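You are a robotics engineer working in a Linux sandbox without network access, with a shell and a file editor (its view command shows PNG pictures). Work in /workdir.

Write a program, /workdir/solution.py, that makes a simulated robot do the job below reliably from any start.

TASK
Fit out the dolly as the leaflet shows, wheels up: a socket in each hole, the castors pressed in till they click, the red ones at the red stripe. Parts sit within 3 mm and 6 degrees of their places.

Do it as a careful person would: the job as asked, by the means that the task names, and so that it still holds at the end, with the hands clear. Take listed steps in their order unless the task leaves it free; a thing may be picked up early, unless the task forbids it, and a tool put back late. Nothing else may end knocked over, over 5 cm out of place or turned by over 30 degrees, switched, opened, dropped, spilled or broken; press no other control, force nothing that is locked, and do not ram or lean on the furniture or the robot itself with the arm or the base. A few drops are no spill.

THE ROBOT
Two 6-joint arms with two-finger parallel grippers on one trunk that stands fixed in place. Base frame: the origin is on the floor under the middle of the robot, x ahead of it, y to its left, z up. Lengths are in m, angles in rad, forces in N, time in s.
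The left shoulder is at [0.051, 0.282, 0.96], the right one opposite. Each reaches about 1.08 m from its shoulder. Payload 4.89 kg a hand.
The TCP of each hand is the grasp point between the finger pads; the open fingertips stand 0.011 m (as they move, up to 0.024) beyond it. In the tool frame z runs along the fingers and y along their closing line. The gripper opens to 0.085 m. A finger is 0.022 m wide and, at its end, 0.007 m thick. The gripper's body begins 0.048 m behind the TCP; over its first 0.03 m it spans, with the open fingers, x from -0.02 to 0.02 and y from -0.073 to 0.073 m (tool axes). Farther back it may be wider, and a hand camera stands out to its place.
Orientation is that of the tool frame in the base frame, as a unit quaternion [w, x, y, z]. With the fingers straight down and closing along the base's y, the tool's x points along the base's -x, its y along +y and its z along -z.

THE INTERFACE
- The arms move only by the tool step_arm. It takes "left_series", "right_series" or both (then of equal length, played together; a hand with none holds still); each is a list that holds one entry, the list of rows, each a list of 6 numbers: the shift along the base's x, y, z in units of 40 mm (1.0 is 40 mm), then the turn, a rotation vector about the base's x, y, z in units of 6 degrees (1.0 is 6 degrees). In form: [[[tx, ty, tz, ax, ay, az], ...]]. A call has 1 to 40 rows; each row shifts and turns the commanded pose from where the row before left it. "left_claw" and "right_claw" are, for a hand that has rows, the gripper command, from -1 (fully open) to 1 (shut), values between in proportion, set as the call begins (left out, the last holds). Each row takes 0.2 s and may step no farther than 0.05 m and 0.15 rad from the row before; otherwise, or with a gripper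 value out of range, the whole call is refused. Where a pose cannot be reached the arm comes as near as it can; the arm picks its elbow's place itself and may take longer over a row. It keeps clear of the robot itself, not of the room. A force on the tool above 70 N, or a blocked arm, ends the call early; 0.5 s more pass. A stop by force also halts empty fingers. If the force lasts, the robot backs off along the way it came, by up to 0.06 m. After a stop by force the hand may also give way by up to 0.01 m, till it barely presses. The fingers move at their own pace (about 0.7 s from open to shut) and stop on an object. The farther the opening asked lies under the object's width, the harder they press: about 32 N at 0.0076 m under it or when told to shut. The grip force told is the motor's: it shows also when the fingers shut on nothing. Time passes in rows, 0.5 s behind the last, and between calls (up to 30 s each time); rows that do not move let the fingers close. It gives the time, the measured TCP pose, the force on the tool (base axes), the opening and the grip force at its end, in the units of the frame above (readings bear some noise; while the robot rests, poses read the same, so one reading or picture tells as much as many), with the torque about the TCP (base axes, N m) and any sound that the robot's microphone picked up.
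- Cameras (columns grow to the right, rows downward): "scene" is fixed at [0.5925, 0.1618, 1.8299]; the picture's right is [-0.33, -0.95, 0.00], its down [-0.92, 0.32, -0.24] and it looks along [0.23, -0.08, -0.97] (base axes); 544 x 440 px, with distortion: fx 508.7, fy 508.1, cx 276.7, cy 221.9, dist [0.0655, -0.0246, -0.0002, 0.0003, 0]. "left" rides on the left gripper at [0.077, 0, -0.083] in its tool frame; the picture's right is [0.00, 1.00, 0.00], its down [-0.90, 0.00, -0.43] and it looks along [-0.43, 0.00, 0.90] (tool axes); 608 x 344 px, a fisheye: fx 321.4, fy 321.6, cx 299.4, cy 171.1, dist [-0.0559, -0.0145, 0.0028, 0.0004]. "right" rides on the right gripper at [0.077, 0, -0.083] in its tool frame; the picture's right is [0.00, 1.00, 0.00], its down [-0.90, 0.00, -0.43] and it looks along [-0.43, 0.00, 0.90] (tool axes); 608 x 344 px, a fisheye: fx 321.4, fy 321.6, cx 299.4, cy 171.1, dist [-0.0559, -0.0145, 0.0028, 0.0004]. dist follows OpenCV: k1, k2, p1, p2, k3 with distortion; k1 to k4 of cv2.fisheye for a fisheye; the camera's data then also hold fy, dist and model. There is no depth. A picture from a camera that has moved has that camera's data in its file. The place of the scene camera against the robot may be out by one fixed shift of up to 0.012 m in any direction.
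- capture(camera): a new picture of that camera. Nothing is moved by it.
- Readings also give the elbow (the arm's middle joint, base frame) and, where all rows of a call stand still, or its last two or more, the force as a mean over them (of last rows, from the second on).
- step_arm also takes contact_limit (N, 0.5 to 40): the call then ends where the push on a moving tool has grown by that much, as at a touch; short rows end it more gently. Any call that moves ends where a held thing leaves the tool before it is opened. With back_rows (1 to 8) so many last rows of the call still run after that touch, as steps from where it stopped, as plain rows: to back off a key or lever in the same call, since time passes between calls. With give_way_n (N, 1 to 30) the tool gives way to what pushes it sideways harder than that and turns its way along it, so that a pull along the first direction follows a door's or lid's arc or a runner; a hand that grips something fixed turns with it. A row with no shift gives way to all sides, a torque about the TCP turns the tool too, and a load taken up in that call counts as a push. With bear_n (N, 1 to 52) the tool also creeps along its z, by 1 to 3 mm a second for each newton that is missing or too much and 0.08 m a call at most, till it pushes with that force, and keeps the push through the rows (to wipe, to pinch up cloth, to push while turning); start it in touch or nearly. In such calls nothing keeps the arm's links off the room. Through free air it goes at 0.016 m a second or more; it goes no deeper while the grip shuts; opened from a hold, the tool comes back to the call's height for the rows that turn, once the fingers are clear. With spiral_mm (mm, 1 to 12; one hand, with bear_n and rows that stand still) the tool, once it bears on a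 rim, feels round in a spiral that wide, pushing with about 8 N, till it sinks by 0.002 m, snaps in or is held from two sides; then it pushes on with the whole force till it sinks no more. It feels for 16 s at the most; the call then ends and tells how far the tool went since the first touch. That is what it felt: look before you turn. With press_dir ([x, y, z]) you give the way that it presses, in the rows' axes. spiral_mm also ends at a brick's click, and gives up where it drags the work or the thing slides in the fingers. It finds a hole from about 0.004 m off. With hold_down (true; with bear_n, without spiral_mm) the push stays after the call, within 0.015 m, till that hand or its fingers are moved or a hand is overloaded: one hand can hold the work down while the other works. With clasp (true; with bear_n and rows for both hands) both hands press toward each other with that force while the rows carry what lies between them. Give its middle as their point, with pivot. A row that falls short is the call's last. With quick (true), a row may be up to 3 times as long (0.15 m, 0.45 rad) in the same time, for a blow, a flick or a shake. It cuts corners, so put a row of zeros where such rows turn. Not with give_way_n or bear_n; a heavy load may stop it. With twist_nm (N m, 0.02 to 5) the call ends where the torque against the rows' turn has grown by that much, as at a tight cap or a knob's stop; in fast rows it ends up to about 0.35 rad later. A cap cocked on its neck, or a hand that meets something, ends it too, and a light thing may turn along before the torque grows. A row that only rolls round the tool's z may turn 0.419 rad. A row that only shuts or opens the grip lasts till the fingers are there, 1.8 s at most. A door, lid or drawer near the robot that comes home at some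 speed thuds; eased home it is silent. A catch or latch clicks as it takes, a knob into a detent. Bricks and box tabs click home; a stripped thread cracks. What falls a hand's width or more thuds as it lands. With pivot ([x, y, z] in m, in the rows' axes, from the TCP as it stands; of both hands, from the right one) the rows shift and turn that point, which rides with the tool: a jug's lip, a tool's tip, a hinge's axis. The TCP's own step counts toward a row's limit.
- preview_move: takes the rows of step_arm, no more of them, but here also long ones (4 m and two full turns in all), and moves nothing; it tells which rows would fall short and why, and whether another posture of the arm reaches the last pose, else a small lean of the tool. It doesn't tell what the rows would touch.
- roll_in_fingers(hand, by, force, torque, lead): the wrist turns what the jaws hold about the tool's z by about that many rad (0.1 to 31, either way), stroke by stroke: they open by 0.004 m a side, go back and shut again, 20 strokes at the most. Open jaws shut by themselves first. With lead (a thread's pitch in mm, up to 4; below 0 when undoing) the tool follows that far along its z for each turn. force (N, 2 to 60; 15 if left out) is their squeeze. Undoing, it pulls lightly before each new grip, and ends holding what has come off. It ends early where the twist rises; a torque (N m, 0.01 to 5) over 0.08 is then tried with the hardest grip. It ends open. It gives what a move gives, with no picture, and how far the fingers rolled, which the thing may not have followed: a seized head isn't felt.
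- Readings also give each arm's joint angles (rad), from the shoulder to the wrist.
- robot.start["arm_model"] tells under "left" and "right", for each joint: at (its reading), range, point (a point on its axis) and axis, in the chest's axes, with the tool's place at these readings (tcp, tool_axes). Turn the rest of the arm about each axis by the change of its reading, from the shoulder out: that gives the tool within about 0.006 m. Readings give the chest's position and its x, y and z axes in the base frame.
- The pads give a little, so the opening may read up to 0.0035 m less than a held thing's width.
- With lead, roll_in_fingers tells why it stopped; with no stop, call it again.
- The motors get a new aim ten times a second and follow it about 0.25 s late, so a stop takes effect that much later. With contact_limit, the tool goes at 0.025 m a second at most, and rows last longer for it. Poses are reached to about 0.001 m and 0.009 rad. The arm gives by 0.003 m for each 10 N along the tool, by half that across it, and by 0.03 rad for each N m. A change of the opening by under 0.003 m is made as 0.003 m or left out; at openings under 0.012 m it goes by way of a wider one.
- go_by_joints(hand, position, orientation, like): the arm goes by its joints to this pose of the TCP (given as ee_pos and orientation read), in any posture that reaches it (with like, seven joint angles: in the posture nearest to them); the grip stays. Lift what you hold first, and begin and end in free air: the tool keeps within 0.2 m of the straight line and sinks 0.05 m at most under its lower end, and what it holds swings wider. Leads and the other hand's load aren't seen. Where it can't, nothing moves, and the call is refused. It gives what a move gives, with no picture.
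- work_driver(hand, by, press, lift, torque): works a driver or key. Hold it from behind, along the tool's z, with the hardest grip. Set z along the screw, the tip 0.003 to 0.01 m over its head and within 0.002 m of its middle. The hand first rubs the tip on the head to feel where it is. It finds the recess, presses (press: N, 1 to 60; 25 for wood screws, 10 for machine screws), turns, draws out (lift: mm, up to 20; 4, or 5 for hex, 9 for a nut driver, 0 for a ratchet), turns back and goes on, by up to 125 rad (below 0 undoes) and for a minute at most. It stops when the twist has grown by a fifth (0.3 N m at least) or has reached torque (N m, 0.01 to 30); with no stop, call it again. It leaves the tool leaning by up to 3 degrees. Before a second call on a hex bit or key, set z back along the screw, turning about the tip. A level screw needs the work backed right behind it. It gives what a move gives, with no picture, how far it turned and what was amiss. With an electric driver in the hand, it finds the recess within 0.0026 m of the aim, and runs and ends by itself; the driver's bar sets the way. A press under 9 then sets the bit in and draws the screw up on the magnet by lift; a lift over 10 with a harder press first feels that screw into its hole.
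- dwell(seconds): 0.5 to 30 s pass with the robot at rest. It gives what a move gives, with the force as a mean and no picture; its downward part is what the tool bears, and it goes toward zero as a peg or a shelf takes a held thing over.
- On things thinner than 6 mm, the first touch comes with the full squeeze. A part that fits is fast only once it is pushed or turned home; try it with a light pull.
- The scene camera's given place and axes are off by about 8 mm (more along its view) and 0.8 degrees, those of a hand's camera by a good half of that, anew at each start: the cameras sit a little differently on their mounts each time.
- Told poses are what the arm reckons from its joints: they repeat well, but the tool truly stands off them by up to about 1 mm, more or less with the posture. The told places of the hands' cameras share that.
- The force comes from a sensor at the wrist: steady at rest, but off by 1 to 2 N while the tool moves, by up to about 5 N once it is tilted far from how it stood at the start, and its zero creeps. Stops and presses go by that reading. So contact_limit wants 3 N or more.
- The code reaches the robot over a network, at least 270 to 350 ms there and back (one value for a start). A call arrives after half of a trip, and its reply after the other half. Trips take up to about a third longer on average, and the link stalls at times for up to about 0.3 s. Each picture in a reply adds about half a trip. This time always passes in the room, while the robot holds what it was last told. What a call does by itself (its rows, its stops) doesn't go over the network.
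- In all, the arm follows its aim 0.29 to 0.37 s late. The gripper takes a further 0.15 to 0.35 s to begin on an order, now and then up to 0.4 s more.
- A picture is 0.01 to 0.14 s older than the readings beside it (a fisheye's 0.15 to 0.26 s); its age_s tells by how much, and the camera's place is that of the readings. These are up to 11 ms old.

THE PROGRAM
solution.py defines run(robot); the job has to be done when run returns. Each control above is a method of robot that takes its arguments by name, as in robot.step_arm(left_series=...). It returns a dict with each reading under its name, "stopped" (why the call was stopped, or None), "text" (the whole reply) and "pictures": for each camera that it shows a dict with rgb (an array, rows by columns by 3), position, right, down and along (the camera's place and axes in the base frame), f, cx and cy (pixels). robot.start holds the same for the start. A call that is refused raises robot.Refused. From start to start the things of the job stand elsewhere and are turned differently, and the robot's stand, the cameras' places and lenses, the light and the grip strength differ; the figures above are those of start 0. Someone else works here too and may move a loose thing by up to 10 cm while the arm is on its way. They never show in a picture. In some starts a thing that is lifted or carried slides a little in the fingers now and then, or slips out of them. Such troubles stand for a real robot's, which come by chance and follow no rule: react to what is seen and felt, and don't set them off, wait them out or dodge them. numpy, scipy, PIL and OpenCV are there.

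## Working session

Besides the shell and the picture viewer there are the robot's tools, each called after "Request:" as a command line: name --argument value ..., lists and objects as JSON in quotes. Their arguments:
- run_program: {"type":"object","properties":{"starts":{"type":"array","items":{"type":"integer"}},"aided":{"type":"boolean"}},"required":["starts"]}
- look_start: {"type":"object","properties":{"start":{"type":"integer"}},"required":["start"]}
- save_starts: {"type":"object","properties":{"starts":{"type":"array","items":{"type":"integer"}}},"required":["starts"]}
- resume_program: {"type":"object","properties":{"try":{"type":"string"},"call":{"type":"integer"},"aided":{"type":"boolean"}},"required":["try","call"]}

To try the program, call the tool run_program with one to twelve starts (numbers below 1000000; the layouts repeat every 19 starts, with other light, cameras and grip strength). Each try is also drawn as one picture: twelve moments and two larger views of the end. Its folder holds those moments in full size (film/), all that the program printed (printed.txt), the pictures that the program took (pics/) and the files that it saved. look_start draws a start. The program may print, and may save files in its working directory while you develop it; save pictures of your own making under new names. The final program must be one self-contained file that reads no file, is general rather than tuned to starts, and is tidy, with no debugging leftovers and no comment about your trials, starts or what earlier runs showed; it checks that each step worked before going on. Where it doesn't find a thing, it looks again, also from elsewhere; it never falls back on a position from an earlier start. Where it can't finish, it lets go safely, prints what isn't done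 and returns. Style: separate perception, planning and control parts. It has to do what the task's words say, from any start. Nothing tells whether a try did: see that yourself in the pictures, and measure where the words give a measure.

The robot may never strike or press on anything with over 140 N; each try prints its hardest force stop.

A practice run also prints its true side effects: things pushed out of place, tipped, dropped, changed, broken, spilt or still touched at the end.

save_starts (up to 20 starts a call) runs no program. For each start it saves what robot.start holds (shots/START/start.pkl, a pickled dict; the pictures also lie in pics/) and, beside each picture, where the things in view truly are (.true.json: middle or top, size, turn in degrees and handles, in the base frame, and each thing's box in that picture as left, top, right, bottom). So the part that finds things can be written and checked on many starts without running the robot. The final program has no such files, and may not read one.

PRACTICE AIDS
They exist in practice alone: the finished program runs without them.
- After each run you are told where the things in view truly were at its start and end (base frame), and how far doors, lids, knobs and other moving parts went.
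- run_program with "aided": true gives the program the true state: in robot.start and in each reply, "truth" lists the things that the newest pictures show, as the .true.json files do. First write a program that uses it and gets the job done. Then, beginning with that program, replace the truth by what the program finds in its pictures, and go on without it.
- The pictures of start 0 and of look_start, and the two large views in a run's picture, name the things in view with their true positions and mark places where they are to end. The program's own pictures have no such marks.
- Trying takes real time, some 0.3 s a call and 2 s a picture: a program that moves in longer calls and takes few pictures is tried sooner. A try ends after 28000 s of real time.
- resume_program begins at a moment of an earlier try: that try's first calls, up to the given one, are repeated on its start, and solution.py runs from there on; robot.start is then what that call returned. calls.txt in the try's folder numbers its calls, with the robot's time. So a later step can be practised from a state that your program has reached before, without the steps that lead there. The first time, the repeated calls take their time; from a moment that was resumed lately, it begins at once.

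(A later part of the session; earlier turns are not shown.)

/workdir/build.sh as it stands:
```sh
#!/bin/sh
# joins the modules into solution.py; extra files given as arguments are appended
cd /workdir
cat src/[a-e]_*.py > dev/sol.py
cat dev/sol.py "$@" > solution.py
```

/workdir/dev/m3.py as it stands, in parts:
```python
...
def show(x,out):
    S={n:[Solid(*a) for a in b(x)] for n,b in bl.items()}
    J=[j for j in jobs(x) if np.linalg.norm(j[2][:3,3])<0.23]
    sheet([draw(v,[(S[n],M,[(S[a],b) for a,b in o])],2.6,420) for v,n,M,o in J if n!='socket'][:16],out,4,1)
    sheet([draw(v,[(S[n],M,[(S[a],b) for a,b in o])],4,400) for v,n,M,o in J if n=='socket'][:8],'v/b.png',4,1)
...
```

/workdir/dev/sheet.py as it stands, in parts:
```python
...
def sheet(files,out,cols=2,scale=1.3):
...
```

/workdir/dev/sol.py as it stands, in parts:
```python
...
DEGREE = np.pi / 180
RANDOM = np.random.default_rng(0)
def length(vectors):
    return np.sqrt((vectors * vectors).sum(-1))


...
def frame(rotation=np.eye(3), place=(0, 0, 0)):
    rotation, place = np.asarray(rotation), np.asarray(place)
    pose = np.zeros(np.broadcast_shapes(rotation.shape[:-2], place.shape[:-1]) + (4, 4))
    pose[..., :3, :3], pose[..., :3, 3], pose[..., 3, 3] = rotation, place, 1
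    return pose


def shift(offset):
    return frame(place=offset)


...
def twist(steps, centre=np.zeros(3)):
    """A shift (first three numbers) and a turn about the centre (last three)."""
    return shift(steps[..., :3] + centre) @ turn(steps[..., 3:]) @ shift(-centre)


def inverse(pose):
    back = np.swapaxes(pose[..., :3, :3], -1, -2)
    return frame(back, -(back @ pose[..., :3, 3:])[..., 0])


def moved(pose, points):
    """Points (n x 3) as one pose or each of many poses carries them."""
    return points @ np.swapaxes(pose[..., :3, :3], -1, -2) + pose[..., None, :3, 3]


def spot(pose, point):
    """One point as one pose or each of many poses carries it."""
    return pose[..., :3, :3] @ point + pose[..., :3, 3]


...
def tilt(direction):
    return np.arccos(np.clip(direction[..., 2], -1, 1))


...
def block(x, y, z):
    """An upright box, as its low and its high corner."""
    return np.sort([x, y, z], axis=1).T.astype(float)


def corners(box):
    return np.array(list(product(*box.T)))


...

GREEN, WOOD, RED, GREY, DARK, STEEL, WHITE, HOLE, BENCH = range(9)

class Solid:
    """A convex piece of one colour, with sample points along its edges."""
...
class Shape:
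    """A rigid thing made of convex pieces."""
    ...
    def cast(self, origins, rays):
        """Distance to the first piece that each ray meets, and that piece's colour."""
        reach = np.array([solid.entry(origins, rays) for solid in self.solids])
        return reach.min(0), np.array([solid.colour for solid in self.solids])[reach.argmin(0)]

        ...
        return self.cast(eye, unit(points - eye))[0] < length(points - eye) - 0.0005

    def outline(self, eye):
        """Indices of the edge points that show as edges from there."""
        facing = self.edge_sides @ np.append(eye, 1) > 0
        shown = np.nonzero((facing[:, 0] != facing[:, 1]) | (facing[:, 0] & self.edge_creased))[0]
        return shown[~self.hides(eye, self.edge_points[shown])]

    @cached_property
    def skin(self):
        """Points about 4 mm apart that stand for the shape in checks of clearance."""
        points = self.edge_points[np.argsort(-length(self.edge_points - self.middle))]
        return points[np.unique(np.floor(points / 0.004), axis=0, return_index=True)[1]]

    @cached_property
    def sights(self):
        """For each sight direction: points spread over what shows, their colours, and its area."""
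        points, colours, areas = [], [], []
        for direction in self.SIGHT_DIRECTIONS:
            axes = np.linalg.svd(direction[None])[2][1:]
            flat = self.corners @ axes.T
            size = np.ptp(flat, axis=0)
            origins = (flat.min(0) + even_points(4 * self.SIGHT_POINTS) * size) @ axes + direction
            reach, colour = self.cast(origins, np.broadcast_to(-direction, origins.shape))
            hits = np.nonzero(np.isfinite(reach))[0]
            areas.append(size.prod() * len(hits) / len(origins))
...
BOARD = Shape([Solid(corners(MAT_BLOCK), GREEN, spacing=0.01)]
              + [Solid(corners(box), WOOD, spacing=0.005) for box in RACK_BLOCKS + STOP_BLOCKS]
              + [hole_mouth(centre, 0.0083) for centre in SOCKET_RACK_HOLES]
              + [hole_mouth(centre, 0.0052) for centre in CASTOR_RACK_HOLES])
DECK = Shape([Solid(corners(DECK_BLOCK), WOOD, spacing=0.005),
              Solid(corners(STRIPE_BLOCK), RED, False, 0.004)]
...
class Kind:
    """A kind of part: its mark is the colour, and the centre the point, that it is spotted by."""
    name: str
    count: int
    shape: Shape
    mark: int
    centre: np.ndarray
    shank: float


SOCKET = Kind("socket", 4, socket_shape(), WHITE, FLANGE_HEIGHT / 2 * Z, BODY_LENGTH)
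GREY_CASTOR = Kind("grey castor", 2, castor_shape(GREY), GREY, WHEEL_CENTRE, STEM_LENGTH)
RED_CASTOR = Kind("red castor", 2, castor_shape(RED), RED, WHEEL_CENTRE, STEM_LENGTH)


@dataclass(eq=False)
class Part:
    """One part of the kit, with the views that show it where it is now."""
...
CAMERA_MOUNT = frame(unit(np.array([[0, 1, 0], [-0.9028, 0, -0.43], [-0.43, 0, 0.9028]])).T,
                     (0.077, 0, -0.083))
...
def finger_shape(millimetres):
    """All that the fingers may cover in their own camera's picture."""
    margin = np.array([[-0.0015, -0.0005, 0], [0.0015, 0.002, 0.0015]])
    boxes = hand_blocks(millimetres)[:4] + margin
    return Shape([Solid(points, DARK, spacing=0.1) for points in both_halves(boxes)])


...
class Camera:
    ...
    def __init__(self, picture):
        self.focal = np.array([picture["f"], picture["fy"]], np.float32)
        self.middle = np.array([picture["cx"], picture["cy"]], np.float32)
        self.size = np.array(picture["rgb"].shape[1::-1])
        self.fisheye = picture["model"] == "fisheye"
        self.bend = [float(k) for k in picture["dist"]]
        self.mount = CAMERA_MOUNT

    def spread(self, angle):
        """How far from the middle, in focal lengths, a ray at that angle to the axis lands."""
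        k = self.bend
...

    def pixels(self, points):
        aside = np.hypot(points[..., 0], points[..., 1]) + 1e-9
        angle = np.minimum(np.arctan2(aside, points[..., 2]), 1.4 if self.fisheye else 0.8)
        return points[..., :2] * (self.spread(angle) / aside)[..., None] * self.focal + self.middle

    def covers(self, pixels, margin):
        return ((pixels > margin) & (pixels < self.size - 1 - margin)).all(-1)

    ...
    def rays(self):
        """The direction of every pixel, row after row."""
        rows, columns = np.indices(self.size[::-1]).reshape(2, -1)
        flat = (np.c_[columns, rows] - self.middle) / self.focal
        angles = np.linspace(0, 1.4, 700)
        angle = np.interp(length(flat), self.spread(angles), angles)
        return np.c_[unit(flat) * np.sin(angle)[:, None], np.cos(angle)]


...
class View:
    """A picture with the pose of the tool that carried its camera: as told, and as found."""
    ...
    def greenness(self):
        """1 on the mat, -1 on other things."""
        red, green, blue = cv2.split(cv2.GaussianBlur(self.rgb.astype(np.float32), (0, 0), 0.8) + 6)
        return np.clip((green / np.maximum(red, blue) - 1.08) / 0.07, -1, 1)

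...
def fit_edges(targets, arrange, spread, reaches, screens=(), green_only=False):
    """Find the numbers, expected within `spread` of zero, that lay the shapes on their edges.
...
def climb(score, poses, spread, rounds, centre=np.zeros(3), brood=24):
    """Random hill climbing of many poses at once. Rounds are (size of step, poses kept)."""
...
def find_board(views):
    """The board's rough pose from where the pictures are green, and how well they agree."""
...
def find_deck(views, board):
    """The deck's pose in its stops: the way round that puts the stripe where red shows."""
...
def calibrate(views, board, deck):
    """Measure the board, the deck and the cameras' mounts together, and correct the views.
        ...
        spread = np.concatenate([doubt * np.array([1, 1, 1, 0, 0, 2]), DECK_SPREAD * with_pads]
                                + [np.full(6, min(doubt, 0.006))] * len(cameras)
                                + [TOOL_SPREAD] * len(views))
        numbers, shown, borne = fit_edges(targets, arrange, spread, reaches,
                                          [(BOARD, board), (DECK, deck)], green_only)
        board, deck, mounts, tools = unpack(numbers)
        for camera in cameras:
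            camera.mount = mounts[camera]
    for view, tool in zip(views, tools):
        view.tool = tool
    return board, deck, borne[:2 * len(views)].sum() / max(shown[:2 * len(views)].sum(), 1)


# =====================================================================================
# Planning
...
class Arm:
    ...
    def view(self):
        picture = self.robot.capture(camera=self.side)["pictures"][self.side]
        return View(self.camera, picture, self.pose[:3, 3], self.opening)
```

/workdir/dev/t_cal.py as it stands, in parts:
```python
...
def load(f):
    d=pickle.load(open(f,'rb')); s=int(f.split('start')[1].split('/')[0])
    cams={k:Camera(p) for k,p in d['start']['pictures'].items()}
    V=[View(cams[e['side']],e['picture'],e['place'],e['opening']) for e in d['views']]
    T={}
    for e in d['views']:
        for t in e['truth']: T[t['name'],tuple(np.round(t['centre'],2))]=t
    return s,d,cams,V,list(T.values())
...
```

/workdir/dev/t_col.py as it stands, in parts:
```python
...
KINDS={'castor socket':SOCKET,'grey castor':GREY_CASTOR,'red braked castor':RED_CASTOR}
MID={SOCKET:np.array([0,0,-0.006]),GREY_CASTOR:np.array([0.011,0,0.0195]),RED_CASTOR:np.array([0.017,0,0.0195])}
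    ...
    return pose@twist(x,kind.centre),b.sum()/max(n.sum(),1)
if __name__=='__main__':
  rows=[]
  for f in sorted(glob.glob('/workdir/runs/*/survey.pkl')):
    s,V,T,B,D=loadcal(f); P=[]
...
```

View /workdir/v/a.png

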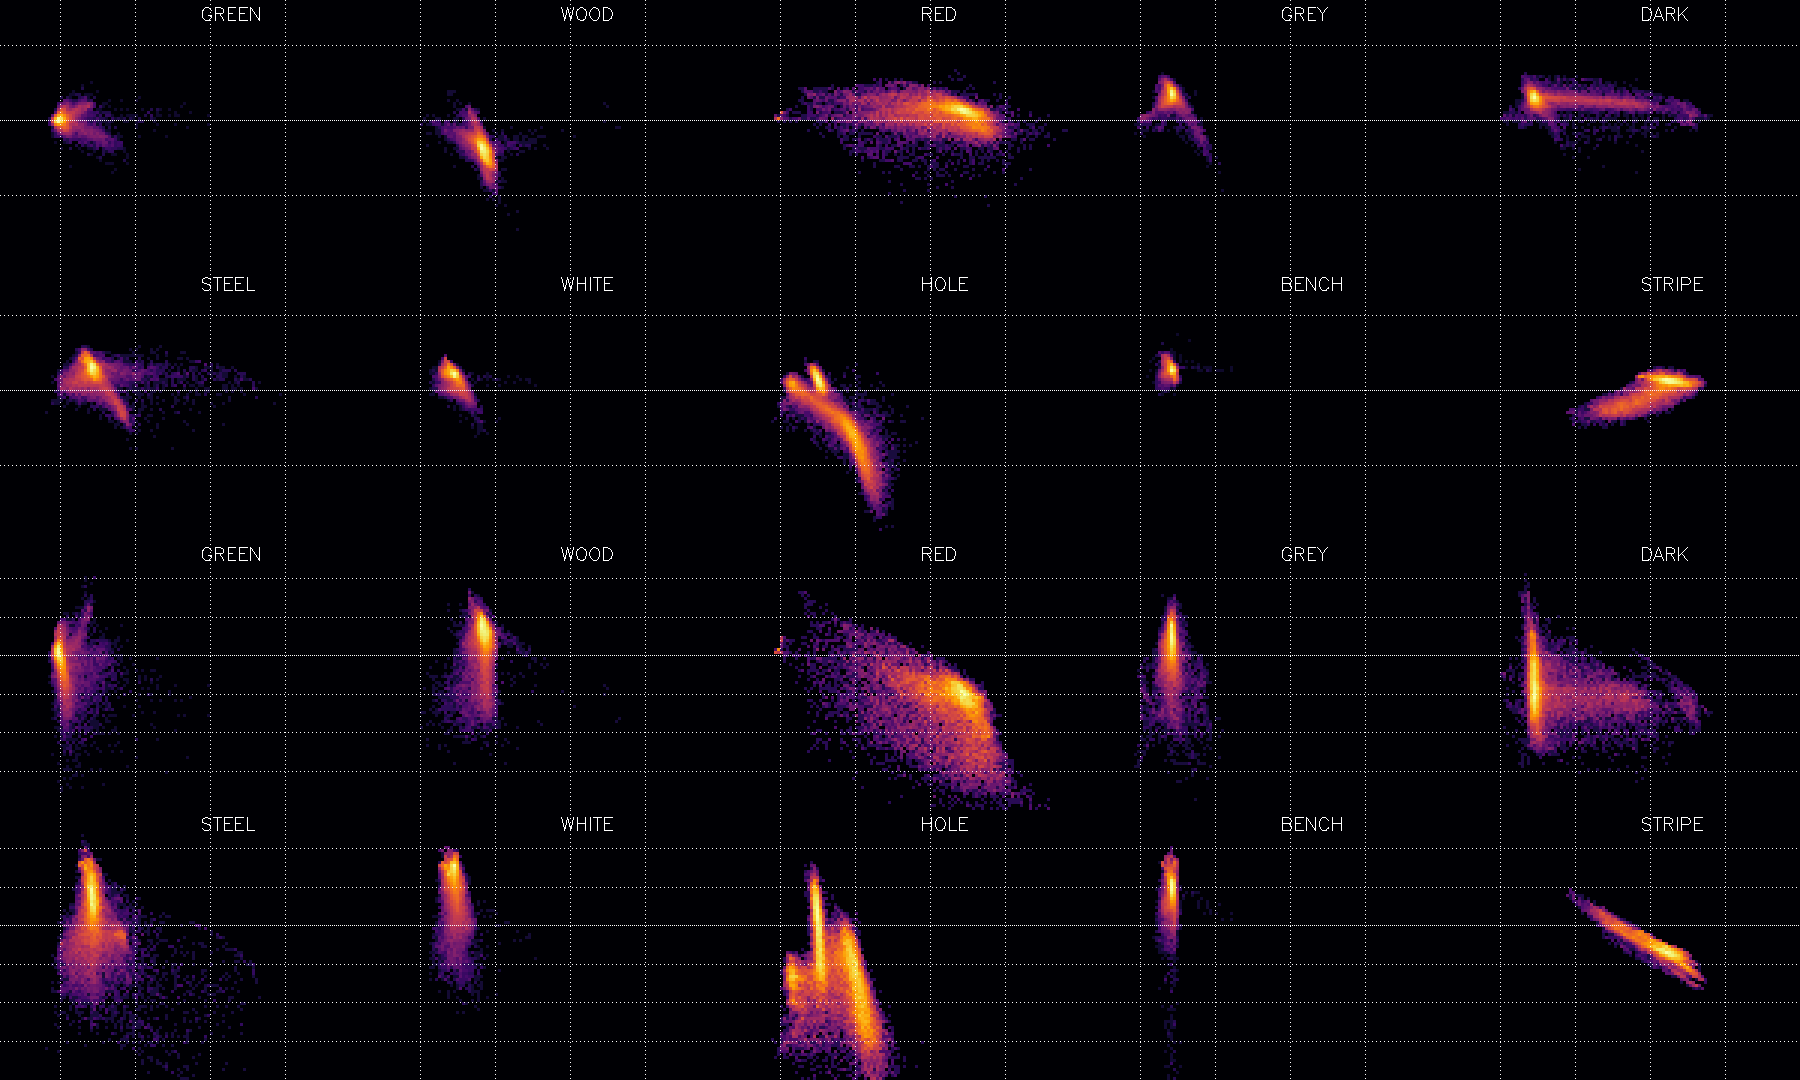

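```bash
cd /workdir/src; python3 - <<'E'
s=open('a_models.py').read()
s=s.replace("GREEN, WOOD, RED, GREY, DARK, STEEL, WHITE, HOLE, BENCH = range(9)","GREEN, WOOD, RED, GREY, DARK, STEEL, WHITE, HOLE, BENCH, UNKNOWN = range(10)")
s=s.replace('''DECK = Shape([''','''BENCH_TOP = Shape([Solid(corners(block((-0.6, 0.55), (-0.2, 0.19), (-0.03, -0.012))), BENCH, spacing=1)])
DECK = Shape([''')
s=s.replace('''    shank: float

''','''    shank: float

    def discord(self, first, second):
        """How far two poses of such a part lie apart; a socket's turn does not count."""
        landmarks = np.array([self.centre, 0 * Z, -self.shank * Z])
        return length(moved(first, landmarks) - moved(second, landmarks)).max(-1)

''')
open('a_models.py','w').write(s)
s=open('b_perception.py').read()
s=s.replace('''        self.mount = CAMERA_MOUNT

''','''        self.mount = CAMERA_MOUNT
        self.mat_hue = np.zeros(3, np.float32)

''')
s=s.replace('''        """The direction of every pixel, row after row."""
        rows, columns = np.indices(self.size[::-1]).reshape(2, -1)
        flat = (np.c_[columns, rows] - self.middle) / self.focal''','''        """The direction of every pixel of the picture at half size, row after row."""
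        rows, columns = np.indices(self.size[::-1] // 2).reshape(2, -1)
        flat = (2 * np.c_[columns, rows] + 0.5 - self.middle) / self.focal''')
s=s.replace('''    def pixels(self, points):
        return self.camera.pixels(moved(''','''    @cached_property
    def hues(self):
        """At half size, the logarithms of red to green, of blue to green, and of green."""
        small = cv2.resize(self.rgb.astype(np.float32), None, fx=0.5, fy=0.5,
                           interpolation=cv2.INTER_AREA)
        red, green, blue = cv2.split(np.log(small + 6))
        return np.dstack([red - green, blue - green, green])

    def pixels(self, points):
        return self.camera.pixels(moved(''')
s=s.replace('''    for view, tool in zip(views, tools):
        view.tool = tool
''','''    for view, tool in zip(views, tools):
        view.tool = tool
    for camera in cameras:
        camera.mat_hue = np.median(np.concatenate(
            [view.hues[view.greenness[::2, ::2] > 0.9] for view in views if view.camera is camera]), 0)
''')
s+='''

# How each colour looks beside the mat: blobs of (share, middle, spread) in the terms of View.hues.
LOOKS = {
    GREEN: [(0.8, (0, 0, 0), (0.025, 0.025, 0.15)), (0.2, (0.02, 0, -0.4), (0.04, 0.04, 0.35))],
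    WOOD: [(0.7, (0.42, -0.2, 0.3), (0.035, 0.06, 0.17)), (0.3, (0.4, -0.2, -0.3), (0.05, 0.09, 0.35))],
    RED: [(1, (1.12, 0.05, -0.6), (0.2, 0.08, 0.4))],
    GREY: [(0.7, (0.21, 0.17, 0.18), (0.025, 0.03, 0.17)), (0.3, (0.21, 0.12, -0.25), (0.05, 0.06, 0.35))],
    DARK: [(1, (0.24, 0.14, -0.5), (0.04, 0.04, 0.28))],
    STEEL: [(0.7, (0.22, 0.14, 0.35), (0.03, 0.04, 0.28)), (0.3, (0.24, 0.02, -0.2), (0.11, 0.11, 0.45))],
    WHITE: [(0.6, (0.22, 0.1, 0.72), (0.03, 0.03, 0.11)), (0.4, (0.23, 0.09, 0.3), (0.04, 0.05, 0.3))],
    HOLE: [(0.5, (0.22, 0.1, -0.2), (0.04, 0.05, 0.4)), (0.5, (0.33, -0.2, -0.8), (0.17, 0.22, 0.45))],
    BENCH: [(0.9, (0.21, 0.13, 0.49), (0.02, 0.025, 0.07)), (0.1, (0.2, 0.13, 0.2), (0.025, 0.03, 0.2))],
    UNKNOWN: [(0.7, (0.23, 0.1, 0.5), (0.05, 0.08, 0.25)), (0.3, (0.35, 0, -0.3), (0.25, 0.2, 0.7))]}


class Evidence:
    """For one view, how much better each colour explains a pixel than the things known so far."""

    def __init__(self, view, screens):
        self.view = view
        self.to_camera = inverse(view.pose)
        self.depth = np.full(view.hues.shape[:2], np.inf, np.float32)
        self.expected = np.full(view.hues.shape[:2], UNKNOWN)
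        for shape, pose in screens:
            self.draw(shape, pose)
        self.draw(finger_shape(view.millimetres), view.tool)
        self.depth[view.hues[..., 2] < np.log(9)] = 0
        hues = self.evenly_lit(view.hues - view.camera.mat_hue)
        self.fits = np.log(1.5 + np.array([
            sum(share / np.prod(spread) * np.exp(-0.5 * (((hues - middle) / spread) ** 2).sum(-1))
                for share, middle, spread in LOOKS[colour]) / 16 for colour in sorted(LOOKS)],
            np.float32))
        self.weigh()

    def draw(self, shape, pose):
        back = inverse(pose) @ self.view.pose
        reach, colour = shape.cast(back[:3, 3], self.view.camera.rays @ back[:3, :3].T)
        nearer = reach < self.depth.ravel()
        self.depth.ravel()[nearer], self.expected.ravel()[nearer] = reach[nearer], colour[nearer]

    def evenly_lit(self, hues):
        """Take out broad light and shade, as the mat, the wood and the bench show them."""
        usual = np.array([LOOKS[colour][0][1] for colour in sorted(LOOKS)], np.float32)
        bare = np.isin(self.expected, (GREEN, WOOD, BENCH))
        excess, light = hues - usual[self.expected], 0
        for tolerance in ((0.1, 0.1, 0.6), (0.06, 0.06, 0.2)):
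            trust = bare * np.exp(-0.5 * (((excess - light) / tolerance) ** 2).sum(-1))
            sums = np.dstack([excess * trust[..., None], trust]).astype(np.float32)
            sums = cv2.GaussianBlur(sums, (0, 0), 14)
            light = sums[..., :3] / (sums[..., 3:] + 0.03)
        return hues - light

    def weigh(self):
        known = np.take_along_axis(self.fits, self.expected[None], 0)
        self.sharp = np.clip(self.fits - known, -2.5, 2.5) / 2.5
        self.sharp[:, self.depth == 0] = 0
        self.soft = np.array([cv2.GaussianBlur(layer, (0, 0), 1.3) for layer in self.sharp])

    def explain(self, part):
        self.draw(part.kind.shape, part.pose)
        self.weigh()

    def look_up(self, points):
        """Row and column of points in the camera's frame, and whether they could show there."""
        pixels = self.view.camera.pixels(points)
        inside = self.view.camera.covers(pixels, 1)
        column, row = np.moveaxis(((pixels + 0.5) / 2 * inside[..., None]).astype(np.int32), -1, 0)
        return row, column, inside & (length(points) < self.depth[row, column] + 0.002)

    def rate(self, shape, poses, count, sharp):
        """The evidence over the shape's image at each pose, and the area that could show."""
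        points, colours, areas = shape.sights
        local = (self.to_camera @ poses).astype(np.float32)
        toward_eye = -(spot(local, shape.middle)[:, None] @ local[:, :3, :3])[:, 0]
        sight = (toward_eye @ shape.SIGHT_DIRECTIONS.T).argmax(1)
        row, column, shows = self.look_up(moved(local, points[sight, :count]))
        layers = self.sharp if sharp else self.soft
        evidence = layers[colours[sight, :count], row, column] * shows
        return evidence.mean(1) * areas[sight], shows.mean(1) * areas[sight]


def likely_spots(kind, evidences, board):
    """Places over the bench where several views show the kind's colour, the likeliest first."""
    grid = np.stack(np.meshgrid(np.arange(-0.58, 0.56, 0.008), np.arange(-0.2, 0.23, 0.008),
                                np.arange(0, 0.09, 0.008)), -1).reshape(-1, 3)
    grid = moved(board, grid).astype(np.float32)
    total, seen = np.zeros(len(grid)), np.zeros(len(grid))
    for evidence in evidences:
        colours = [kind.mark] if kind is SOCKET else [kind.mark, DARK]
        shown = np.maximum(evidence.sharp[colours], 0)
        shown = shown[0] + (0.5 * shown[-1] if kind is GREY_CASTOR else 0)
        shown = cv2.GaussianBlur(shown, (0, 0), 3.5 if kind is SOCKET else 6)
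        points = moved(evidence.to_camera.astype(np.float32), grid)
        row, column, shows = evidence.look_up(points)
        shows &= length(points) < NEAR_ENOUGH
        total += shows * np.sqrt(shown[row, column])
        seen += shows
    merit = total / (seen + 0.7) * (seen >= 2)
    while merit.max() > 0.2:
        place = grid[merit.argmax()]
        merit[length((grid - place) * (1, 1, 0.5)) < 0.025] = 0
        yield place


NEAR_ENOUGH = 0.47
PART_SPREAD = np.array([0.003] * 3 + [0.12] * 3)


def measure(kind, pose, views, screens, spread=PART_SPREAD, reaches=(5, 3, 2)):
    """Fit a part to its edges. Gives its pose and, per view, the edge points shown and borne out."""
    back = inverse(np.array([view.pose for view in views]))
    numbers, shown, borne = fit_edges([(view, kind.shape) for view in views],
                                      lambda step: back @ pose @ twist(step, kind.centre),
                                      spread, reaches, screens)
    return pose @ twist(numbers, kind.centre), shown, borne


def best_reading(kind, poses, evidences, screens, spread=PART_SPREAD):
    """Fit the first few distinct poses to the edges; gives the best as (pose, edges, colours).

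    The last two tell, from 0 to 1, how well the edges and the colours bear that pose out.
    """
    readings, views = [], [evidence.view for evidence in evidences]
    while len(poses) and len(readings) < 4:
        pose, shown, borne = measure(kind, poses[0], views, screens, spread)
        poses = poses[kind.discord(poses, poses[0]) > 0.005]
        evidence, area = np.sum([e.rate(kind.shape, pose[None], None, True) for e in evidences], 0)[:, 0]
        readings.append((borne.sum() * 1.5e-6 + evidence - 0.2 * area, pose,
                         borne.sum() / max(shown.sum(), 30), evidence / max(area, 1e-4)))
    return max(readings, key=lambda reading: reading[0])[1:]


def colour_score(kind, evidences):
    def score(poses, scale):
        count, sharp = (40, False) if scale > 0.4 else (120, scale < 0.2)
        return sum(evidence.rate(kind.shape, poses, count, sharp)[0] for evidence in evidences)
    return score


SEARCH_ROUNDS = [(1, 90), (0.8, 60), (0.6, 45), (0.45, 32), (0.35, 24), (0.25, 18), (0.18, 12)]


def read_spot(kind, place, evidences, screens):
    """The pose of that kind of part, lying any way, that best explains the views of a place."""
    poses = frame(Rotation.random(3000, random_state=RANDOM).as_matrix(),
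                  place + RANDOM.normal(size=(3000, 3)) * 0.004) @ shift(-kind.centre)
    score = colour_score(kind, evidences)
    poses = poses[np.argsort(-score(poses, 1))[:140]]
    poses, _ = climb(score, poses, np.array([0.005] * 3 + [0.25] * 3), SEARCH_ROUNDS, kind.centre)
    return best_reading(kind, poses, evidences, screens)


def views_of(place, views):
    return [view for view in views if length(view.pose[:3, 3] - place) < NEAR_ENOUGH
            and view.camera.covers(view.pixels(place[None]), 0)[0]]


def fixtures(board, deck):
    return [(BENCH_TOP, board), (BOARD, board), (DECK, deck)]


def as_screens(parts):
    return [(part.kind.shape, part.pose) for part in parts]


def find_parts(views, board, deck, known):
    """The parts that the views show besides the known ones."""
    parts = list(known)
    evidences = [Evidence(view, fixtures(board, deck) + as_screens(parts)) for view in views]
    for kind in (RED_CASTOR, GREY_CASTOR, SOCKET):
        barren = []
        while sum(part.kind is kind for part in parts) < kind.count and len(barren) < 4:
            place = next((place for place in likely_spots(kind, evidences, board)
                          if all(length(place - other) > 0.02 for other in barren)), None)
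            if place is None:
                break
            near = views_of(place, views)
            pose, edges, colours = read_spot(kind, place, [e for e in evidences if e.view in near],
                                             fixtures(board, deck) + as_screens(parts))
            TRACE(kind.name, place, pose, edges, colours)
            if edges > 0.35 and colours > 0.15 and edges + colours > 0.7:
                parts.append(Part(kind, pose, near))
                for evidence in evidences:
                    evidence.explain(parts[-1])
            else:
                barren.append(place)
    return parts[len(known):]


def TRACE(*a): pass
'''
open('b_perception.py','w').write(s)
E
cd ..; ./build.sh; cd dev; cat > t_find.py <<'E'
from t_col import *
import sol
def compare(part,T):
    c=spot(part.pose,MID[part.kind]); t=min((t for t in T if KINDS.get(t['name']) is part.kind),key=lambda t:length(c-t['centre']))
    yaw=np.degrees(np.arctan2(part.pose[1,0],part.pose[0,0])); tl=tilt(part.pose[:3,2])/DEGREE
    return length(c-t['centre'])*1000, 0 if part.kind is SOCKET else (yaw-t['yaw']+180)%360-180, tl-t['tilt']
if __name__=='__main__':
  ims=[]
  for f in sorted(glob.glob('/workdir/runs/*/survey.pkl')):
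    s,d,cams,V,T=load(f)
    if sys.argv[1:] and str(s) not in sys.argv[1:]: continue
    B,m=find_board(V); B,D,q=calibrate(V,B,find_deck(V,B)); t=time.time(); tr=[]
    sol.TRACE=lambda n,pl,p,e,c: tr.append('%s%.2f/%.2f'%(n[0],e,c))
    P=find_parts(V,B,D,[]); print(s,'%.1fs'%(time.time()-t),' '.join(tr)); print('    ',' | '.join('%s %.1f %.0f %.0f'%(p.kind.name[0],*compare(p,T)) for p in P))
    pickle.dump(dict(B=B,D=D,mounts={h:c.mount for h,c in cams.items()},hues={h:c.mat_hue for h,c in cams.items()},tools=[v.tool for v in V],parts=[(p.kind.name,p.pose) for p in P]),open(f.replace('survey','cal'),'wb'))
    for p in P:
        e=compare(p,T)
        if e[0]>2.5 or abs(e[1])>3 or abs(e[2])>3:
            for v in p.views[:4]: ims.append(cv2.getRectSubPix(draw(v,[(p.kind.shape,p.pose)],2.5,fixtures(B,D)+as_screens(P)),(300,300),tuple(v.pixels(spot(p.pose,p.kind.shape.middle)[None])[0]*2.5)))
  if ims: sheet(ims[:30],'/workdir/v/a.png',6,1)
E
python3 t_find.py
```

```text
57 6.7s r0.67/0.58 r0.67/0.51 g0.65/0.80 g0.47/0.68 s0.71/0.86 s0.71/0.83 s0.72/0.79 s0.78/0.80
     r 0.8 -0 -1 | r 0.2 0 0 | g 1.2 -0 -0 | g 2.4 -1 2 | s 0.9 0 1 | s 1.1 0 3 | s 0.8 0 1 | s 1.6 0 3
58 6.0s r0.64/0.51 r0.65/0.59 g0.74/0.85 g0.75/0.76 s0.65/0.85 s0.71/0.86 s0.77/0.87 s0.79/0.75
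     r 0.5 1 -1 | r 1.0 -0 0 | g 1.0 0 0 | g 0.8 1 0 | s 1.2 0 2 | s 1.0 0 1 | s 0.8 0 1 | s 1.4 0 3
59 6.5s r0.73/0.64 r0.71/0.54 g0.72/0.85 g0.56/0.65 s0.74/0.88 s0.76/0.85 s0.80/0.79 s0.84/0.76
     r 0.8 0 -1 | r 0.6 -0 -1 | g 0.7 0 -0 | g 1.7 -1 2 | s 1.0 0 2 | s 1.2 0 2 | s 1.0 0 1 | s 1.2 0 2
61 6.2s r0.79/0.63 r0.73/0.56 g0.68/0.81 g0.73/0.79 s0.78/0.82 s0.83/0.78 s0.77/0.77 s0.82/0.73
     r 0.5 -0 -0 | r 0.4 -1 0 | g 1.1 0 0 | g 1.3 0 0 | s 0.8 0 0 | s 0.9 0 2 | s 0.7 0 1 | s 1.2 0 2
63 7.3s r0.75/0.56 r0.75/0.51 g0.69/0.82 g0.75/0.85 s0.76/0.81 s0.33/0.72 s0.74/0.78 s0.76/0.78 s0.21/0.76 s0.39/0.65
     r 0.6 -0 0 | r 1.0 -0 0 | g 1.5 -0 -1 | g 1.1 1 1 | s 1.0 0 2 | s 1.4 0 2 | s 1.1 0 2 | s 119.1 0 118
65 6.4s r0.53/0.38 r0.68/0.61 g0.68/0.85 g0.50/0.69 s0.63/0.85 s0.75/0.87 s0.74/0.82 s0.79/0.79
     r 1.3 1 -1 | r 1.2 0 -0 | g 0.9 1 1 | g 2.2 -1 2 | s 0.8 0 3 | s 0.6 0 2 | s 0.8 0 2 | s 1.2 0 3
68 6.5s r0.58/0.29 r0.72/0.62 g0.71/0.86 g0.69/0.81 s0.39/0.78 s0.40/0.77 s0.68/0.86 s0.74/0.70
     r 0.6 0 -1 | r 0.5 0 -1 | g 0.5 -0 1 | g 0.3 -0 -0 | s 18.0 0 143 | s 20.0 0 157 | s 0.5 0 0 | s 0.9 0 2
69 6.5s r0.65/0.58 r0.67/0.57 g0.70/0.85 g0.45/0.70 s0.73/0.85 s0.43/0.90 s0.79/0.76 s0.80/0.86
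     r 0.5 -1 -1 | r 1.4 -0 -0 | g 1.0 1 -1 | g 2.9 -2 4 | s 1.0 0 0 | s 21.2 0 164 | s 0.7 0 3 | s 1.7 0 2
71 6.6s r0.74/0.56 r0.68/0.57 g0.67/0.83 g0.54/0.71 s0.78/0.84 s0.76/0.84 s0.82/0.76 s0.80/0.72
     r 1.3 1 -1 | r 0.8 -0 -1 | g 0.9 0 0 | g 0.8 -3 -0 | s 0.5 0 1 | s 0.6 0 2 | s 1.0 0 2 | s 0.8 0 2
72 6.4s r0.69/0.50 r0.70/0.62 g0.44/0.67 g0.72/0.79 s0.74/0.86 s0.78/0.84 s0.84/0.83 s0.77/0.71
     r 1.1 0 0 | r 0.2 1 -0 | g 4.2 -4 6 | g 0.9 1 1 | s 0.7 0 -0 | s 0.3 0 1 | s 0.6 0 2 | s 0.6 0 2
73 5.9s r0.64/0.30 r0.78/0.56 g0.61/0.85 g0.46/0.72 s0.34/0.76 s0.63/0.84 s0.13/0.95 s0.12/0.95 s0.05/0.96
     r 0.5 1 -1 | r 1.0 -1 -0 | g 1.2 0 0 | g 2.0 -1 3 | s 0.8 0 1
```

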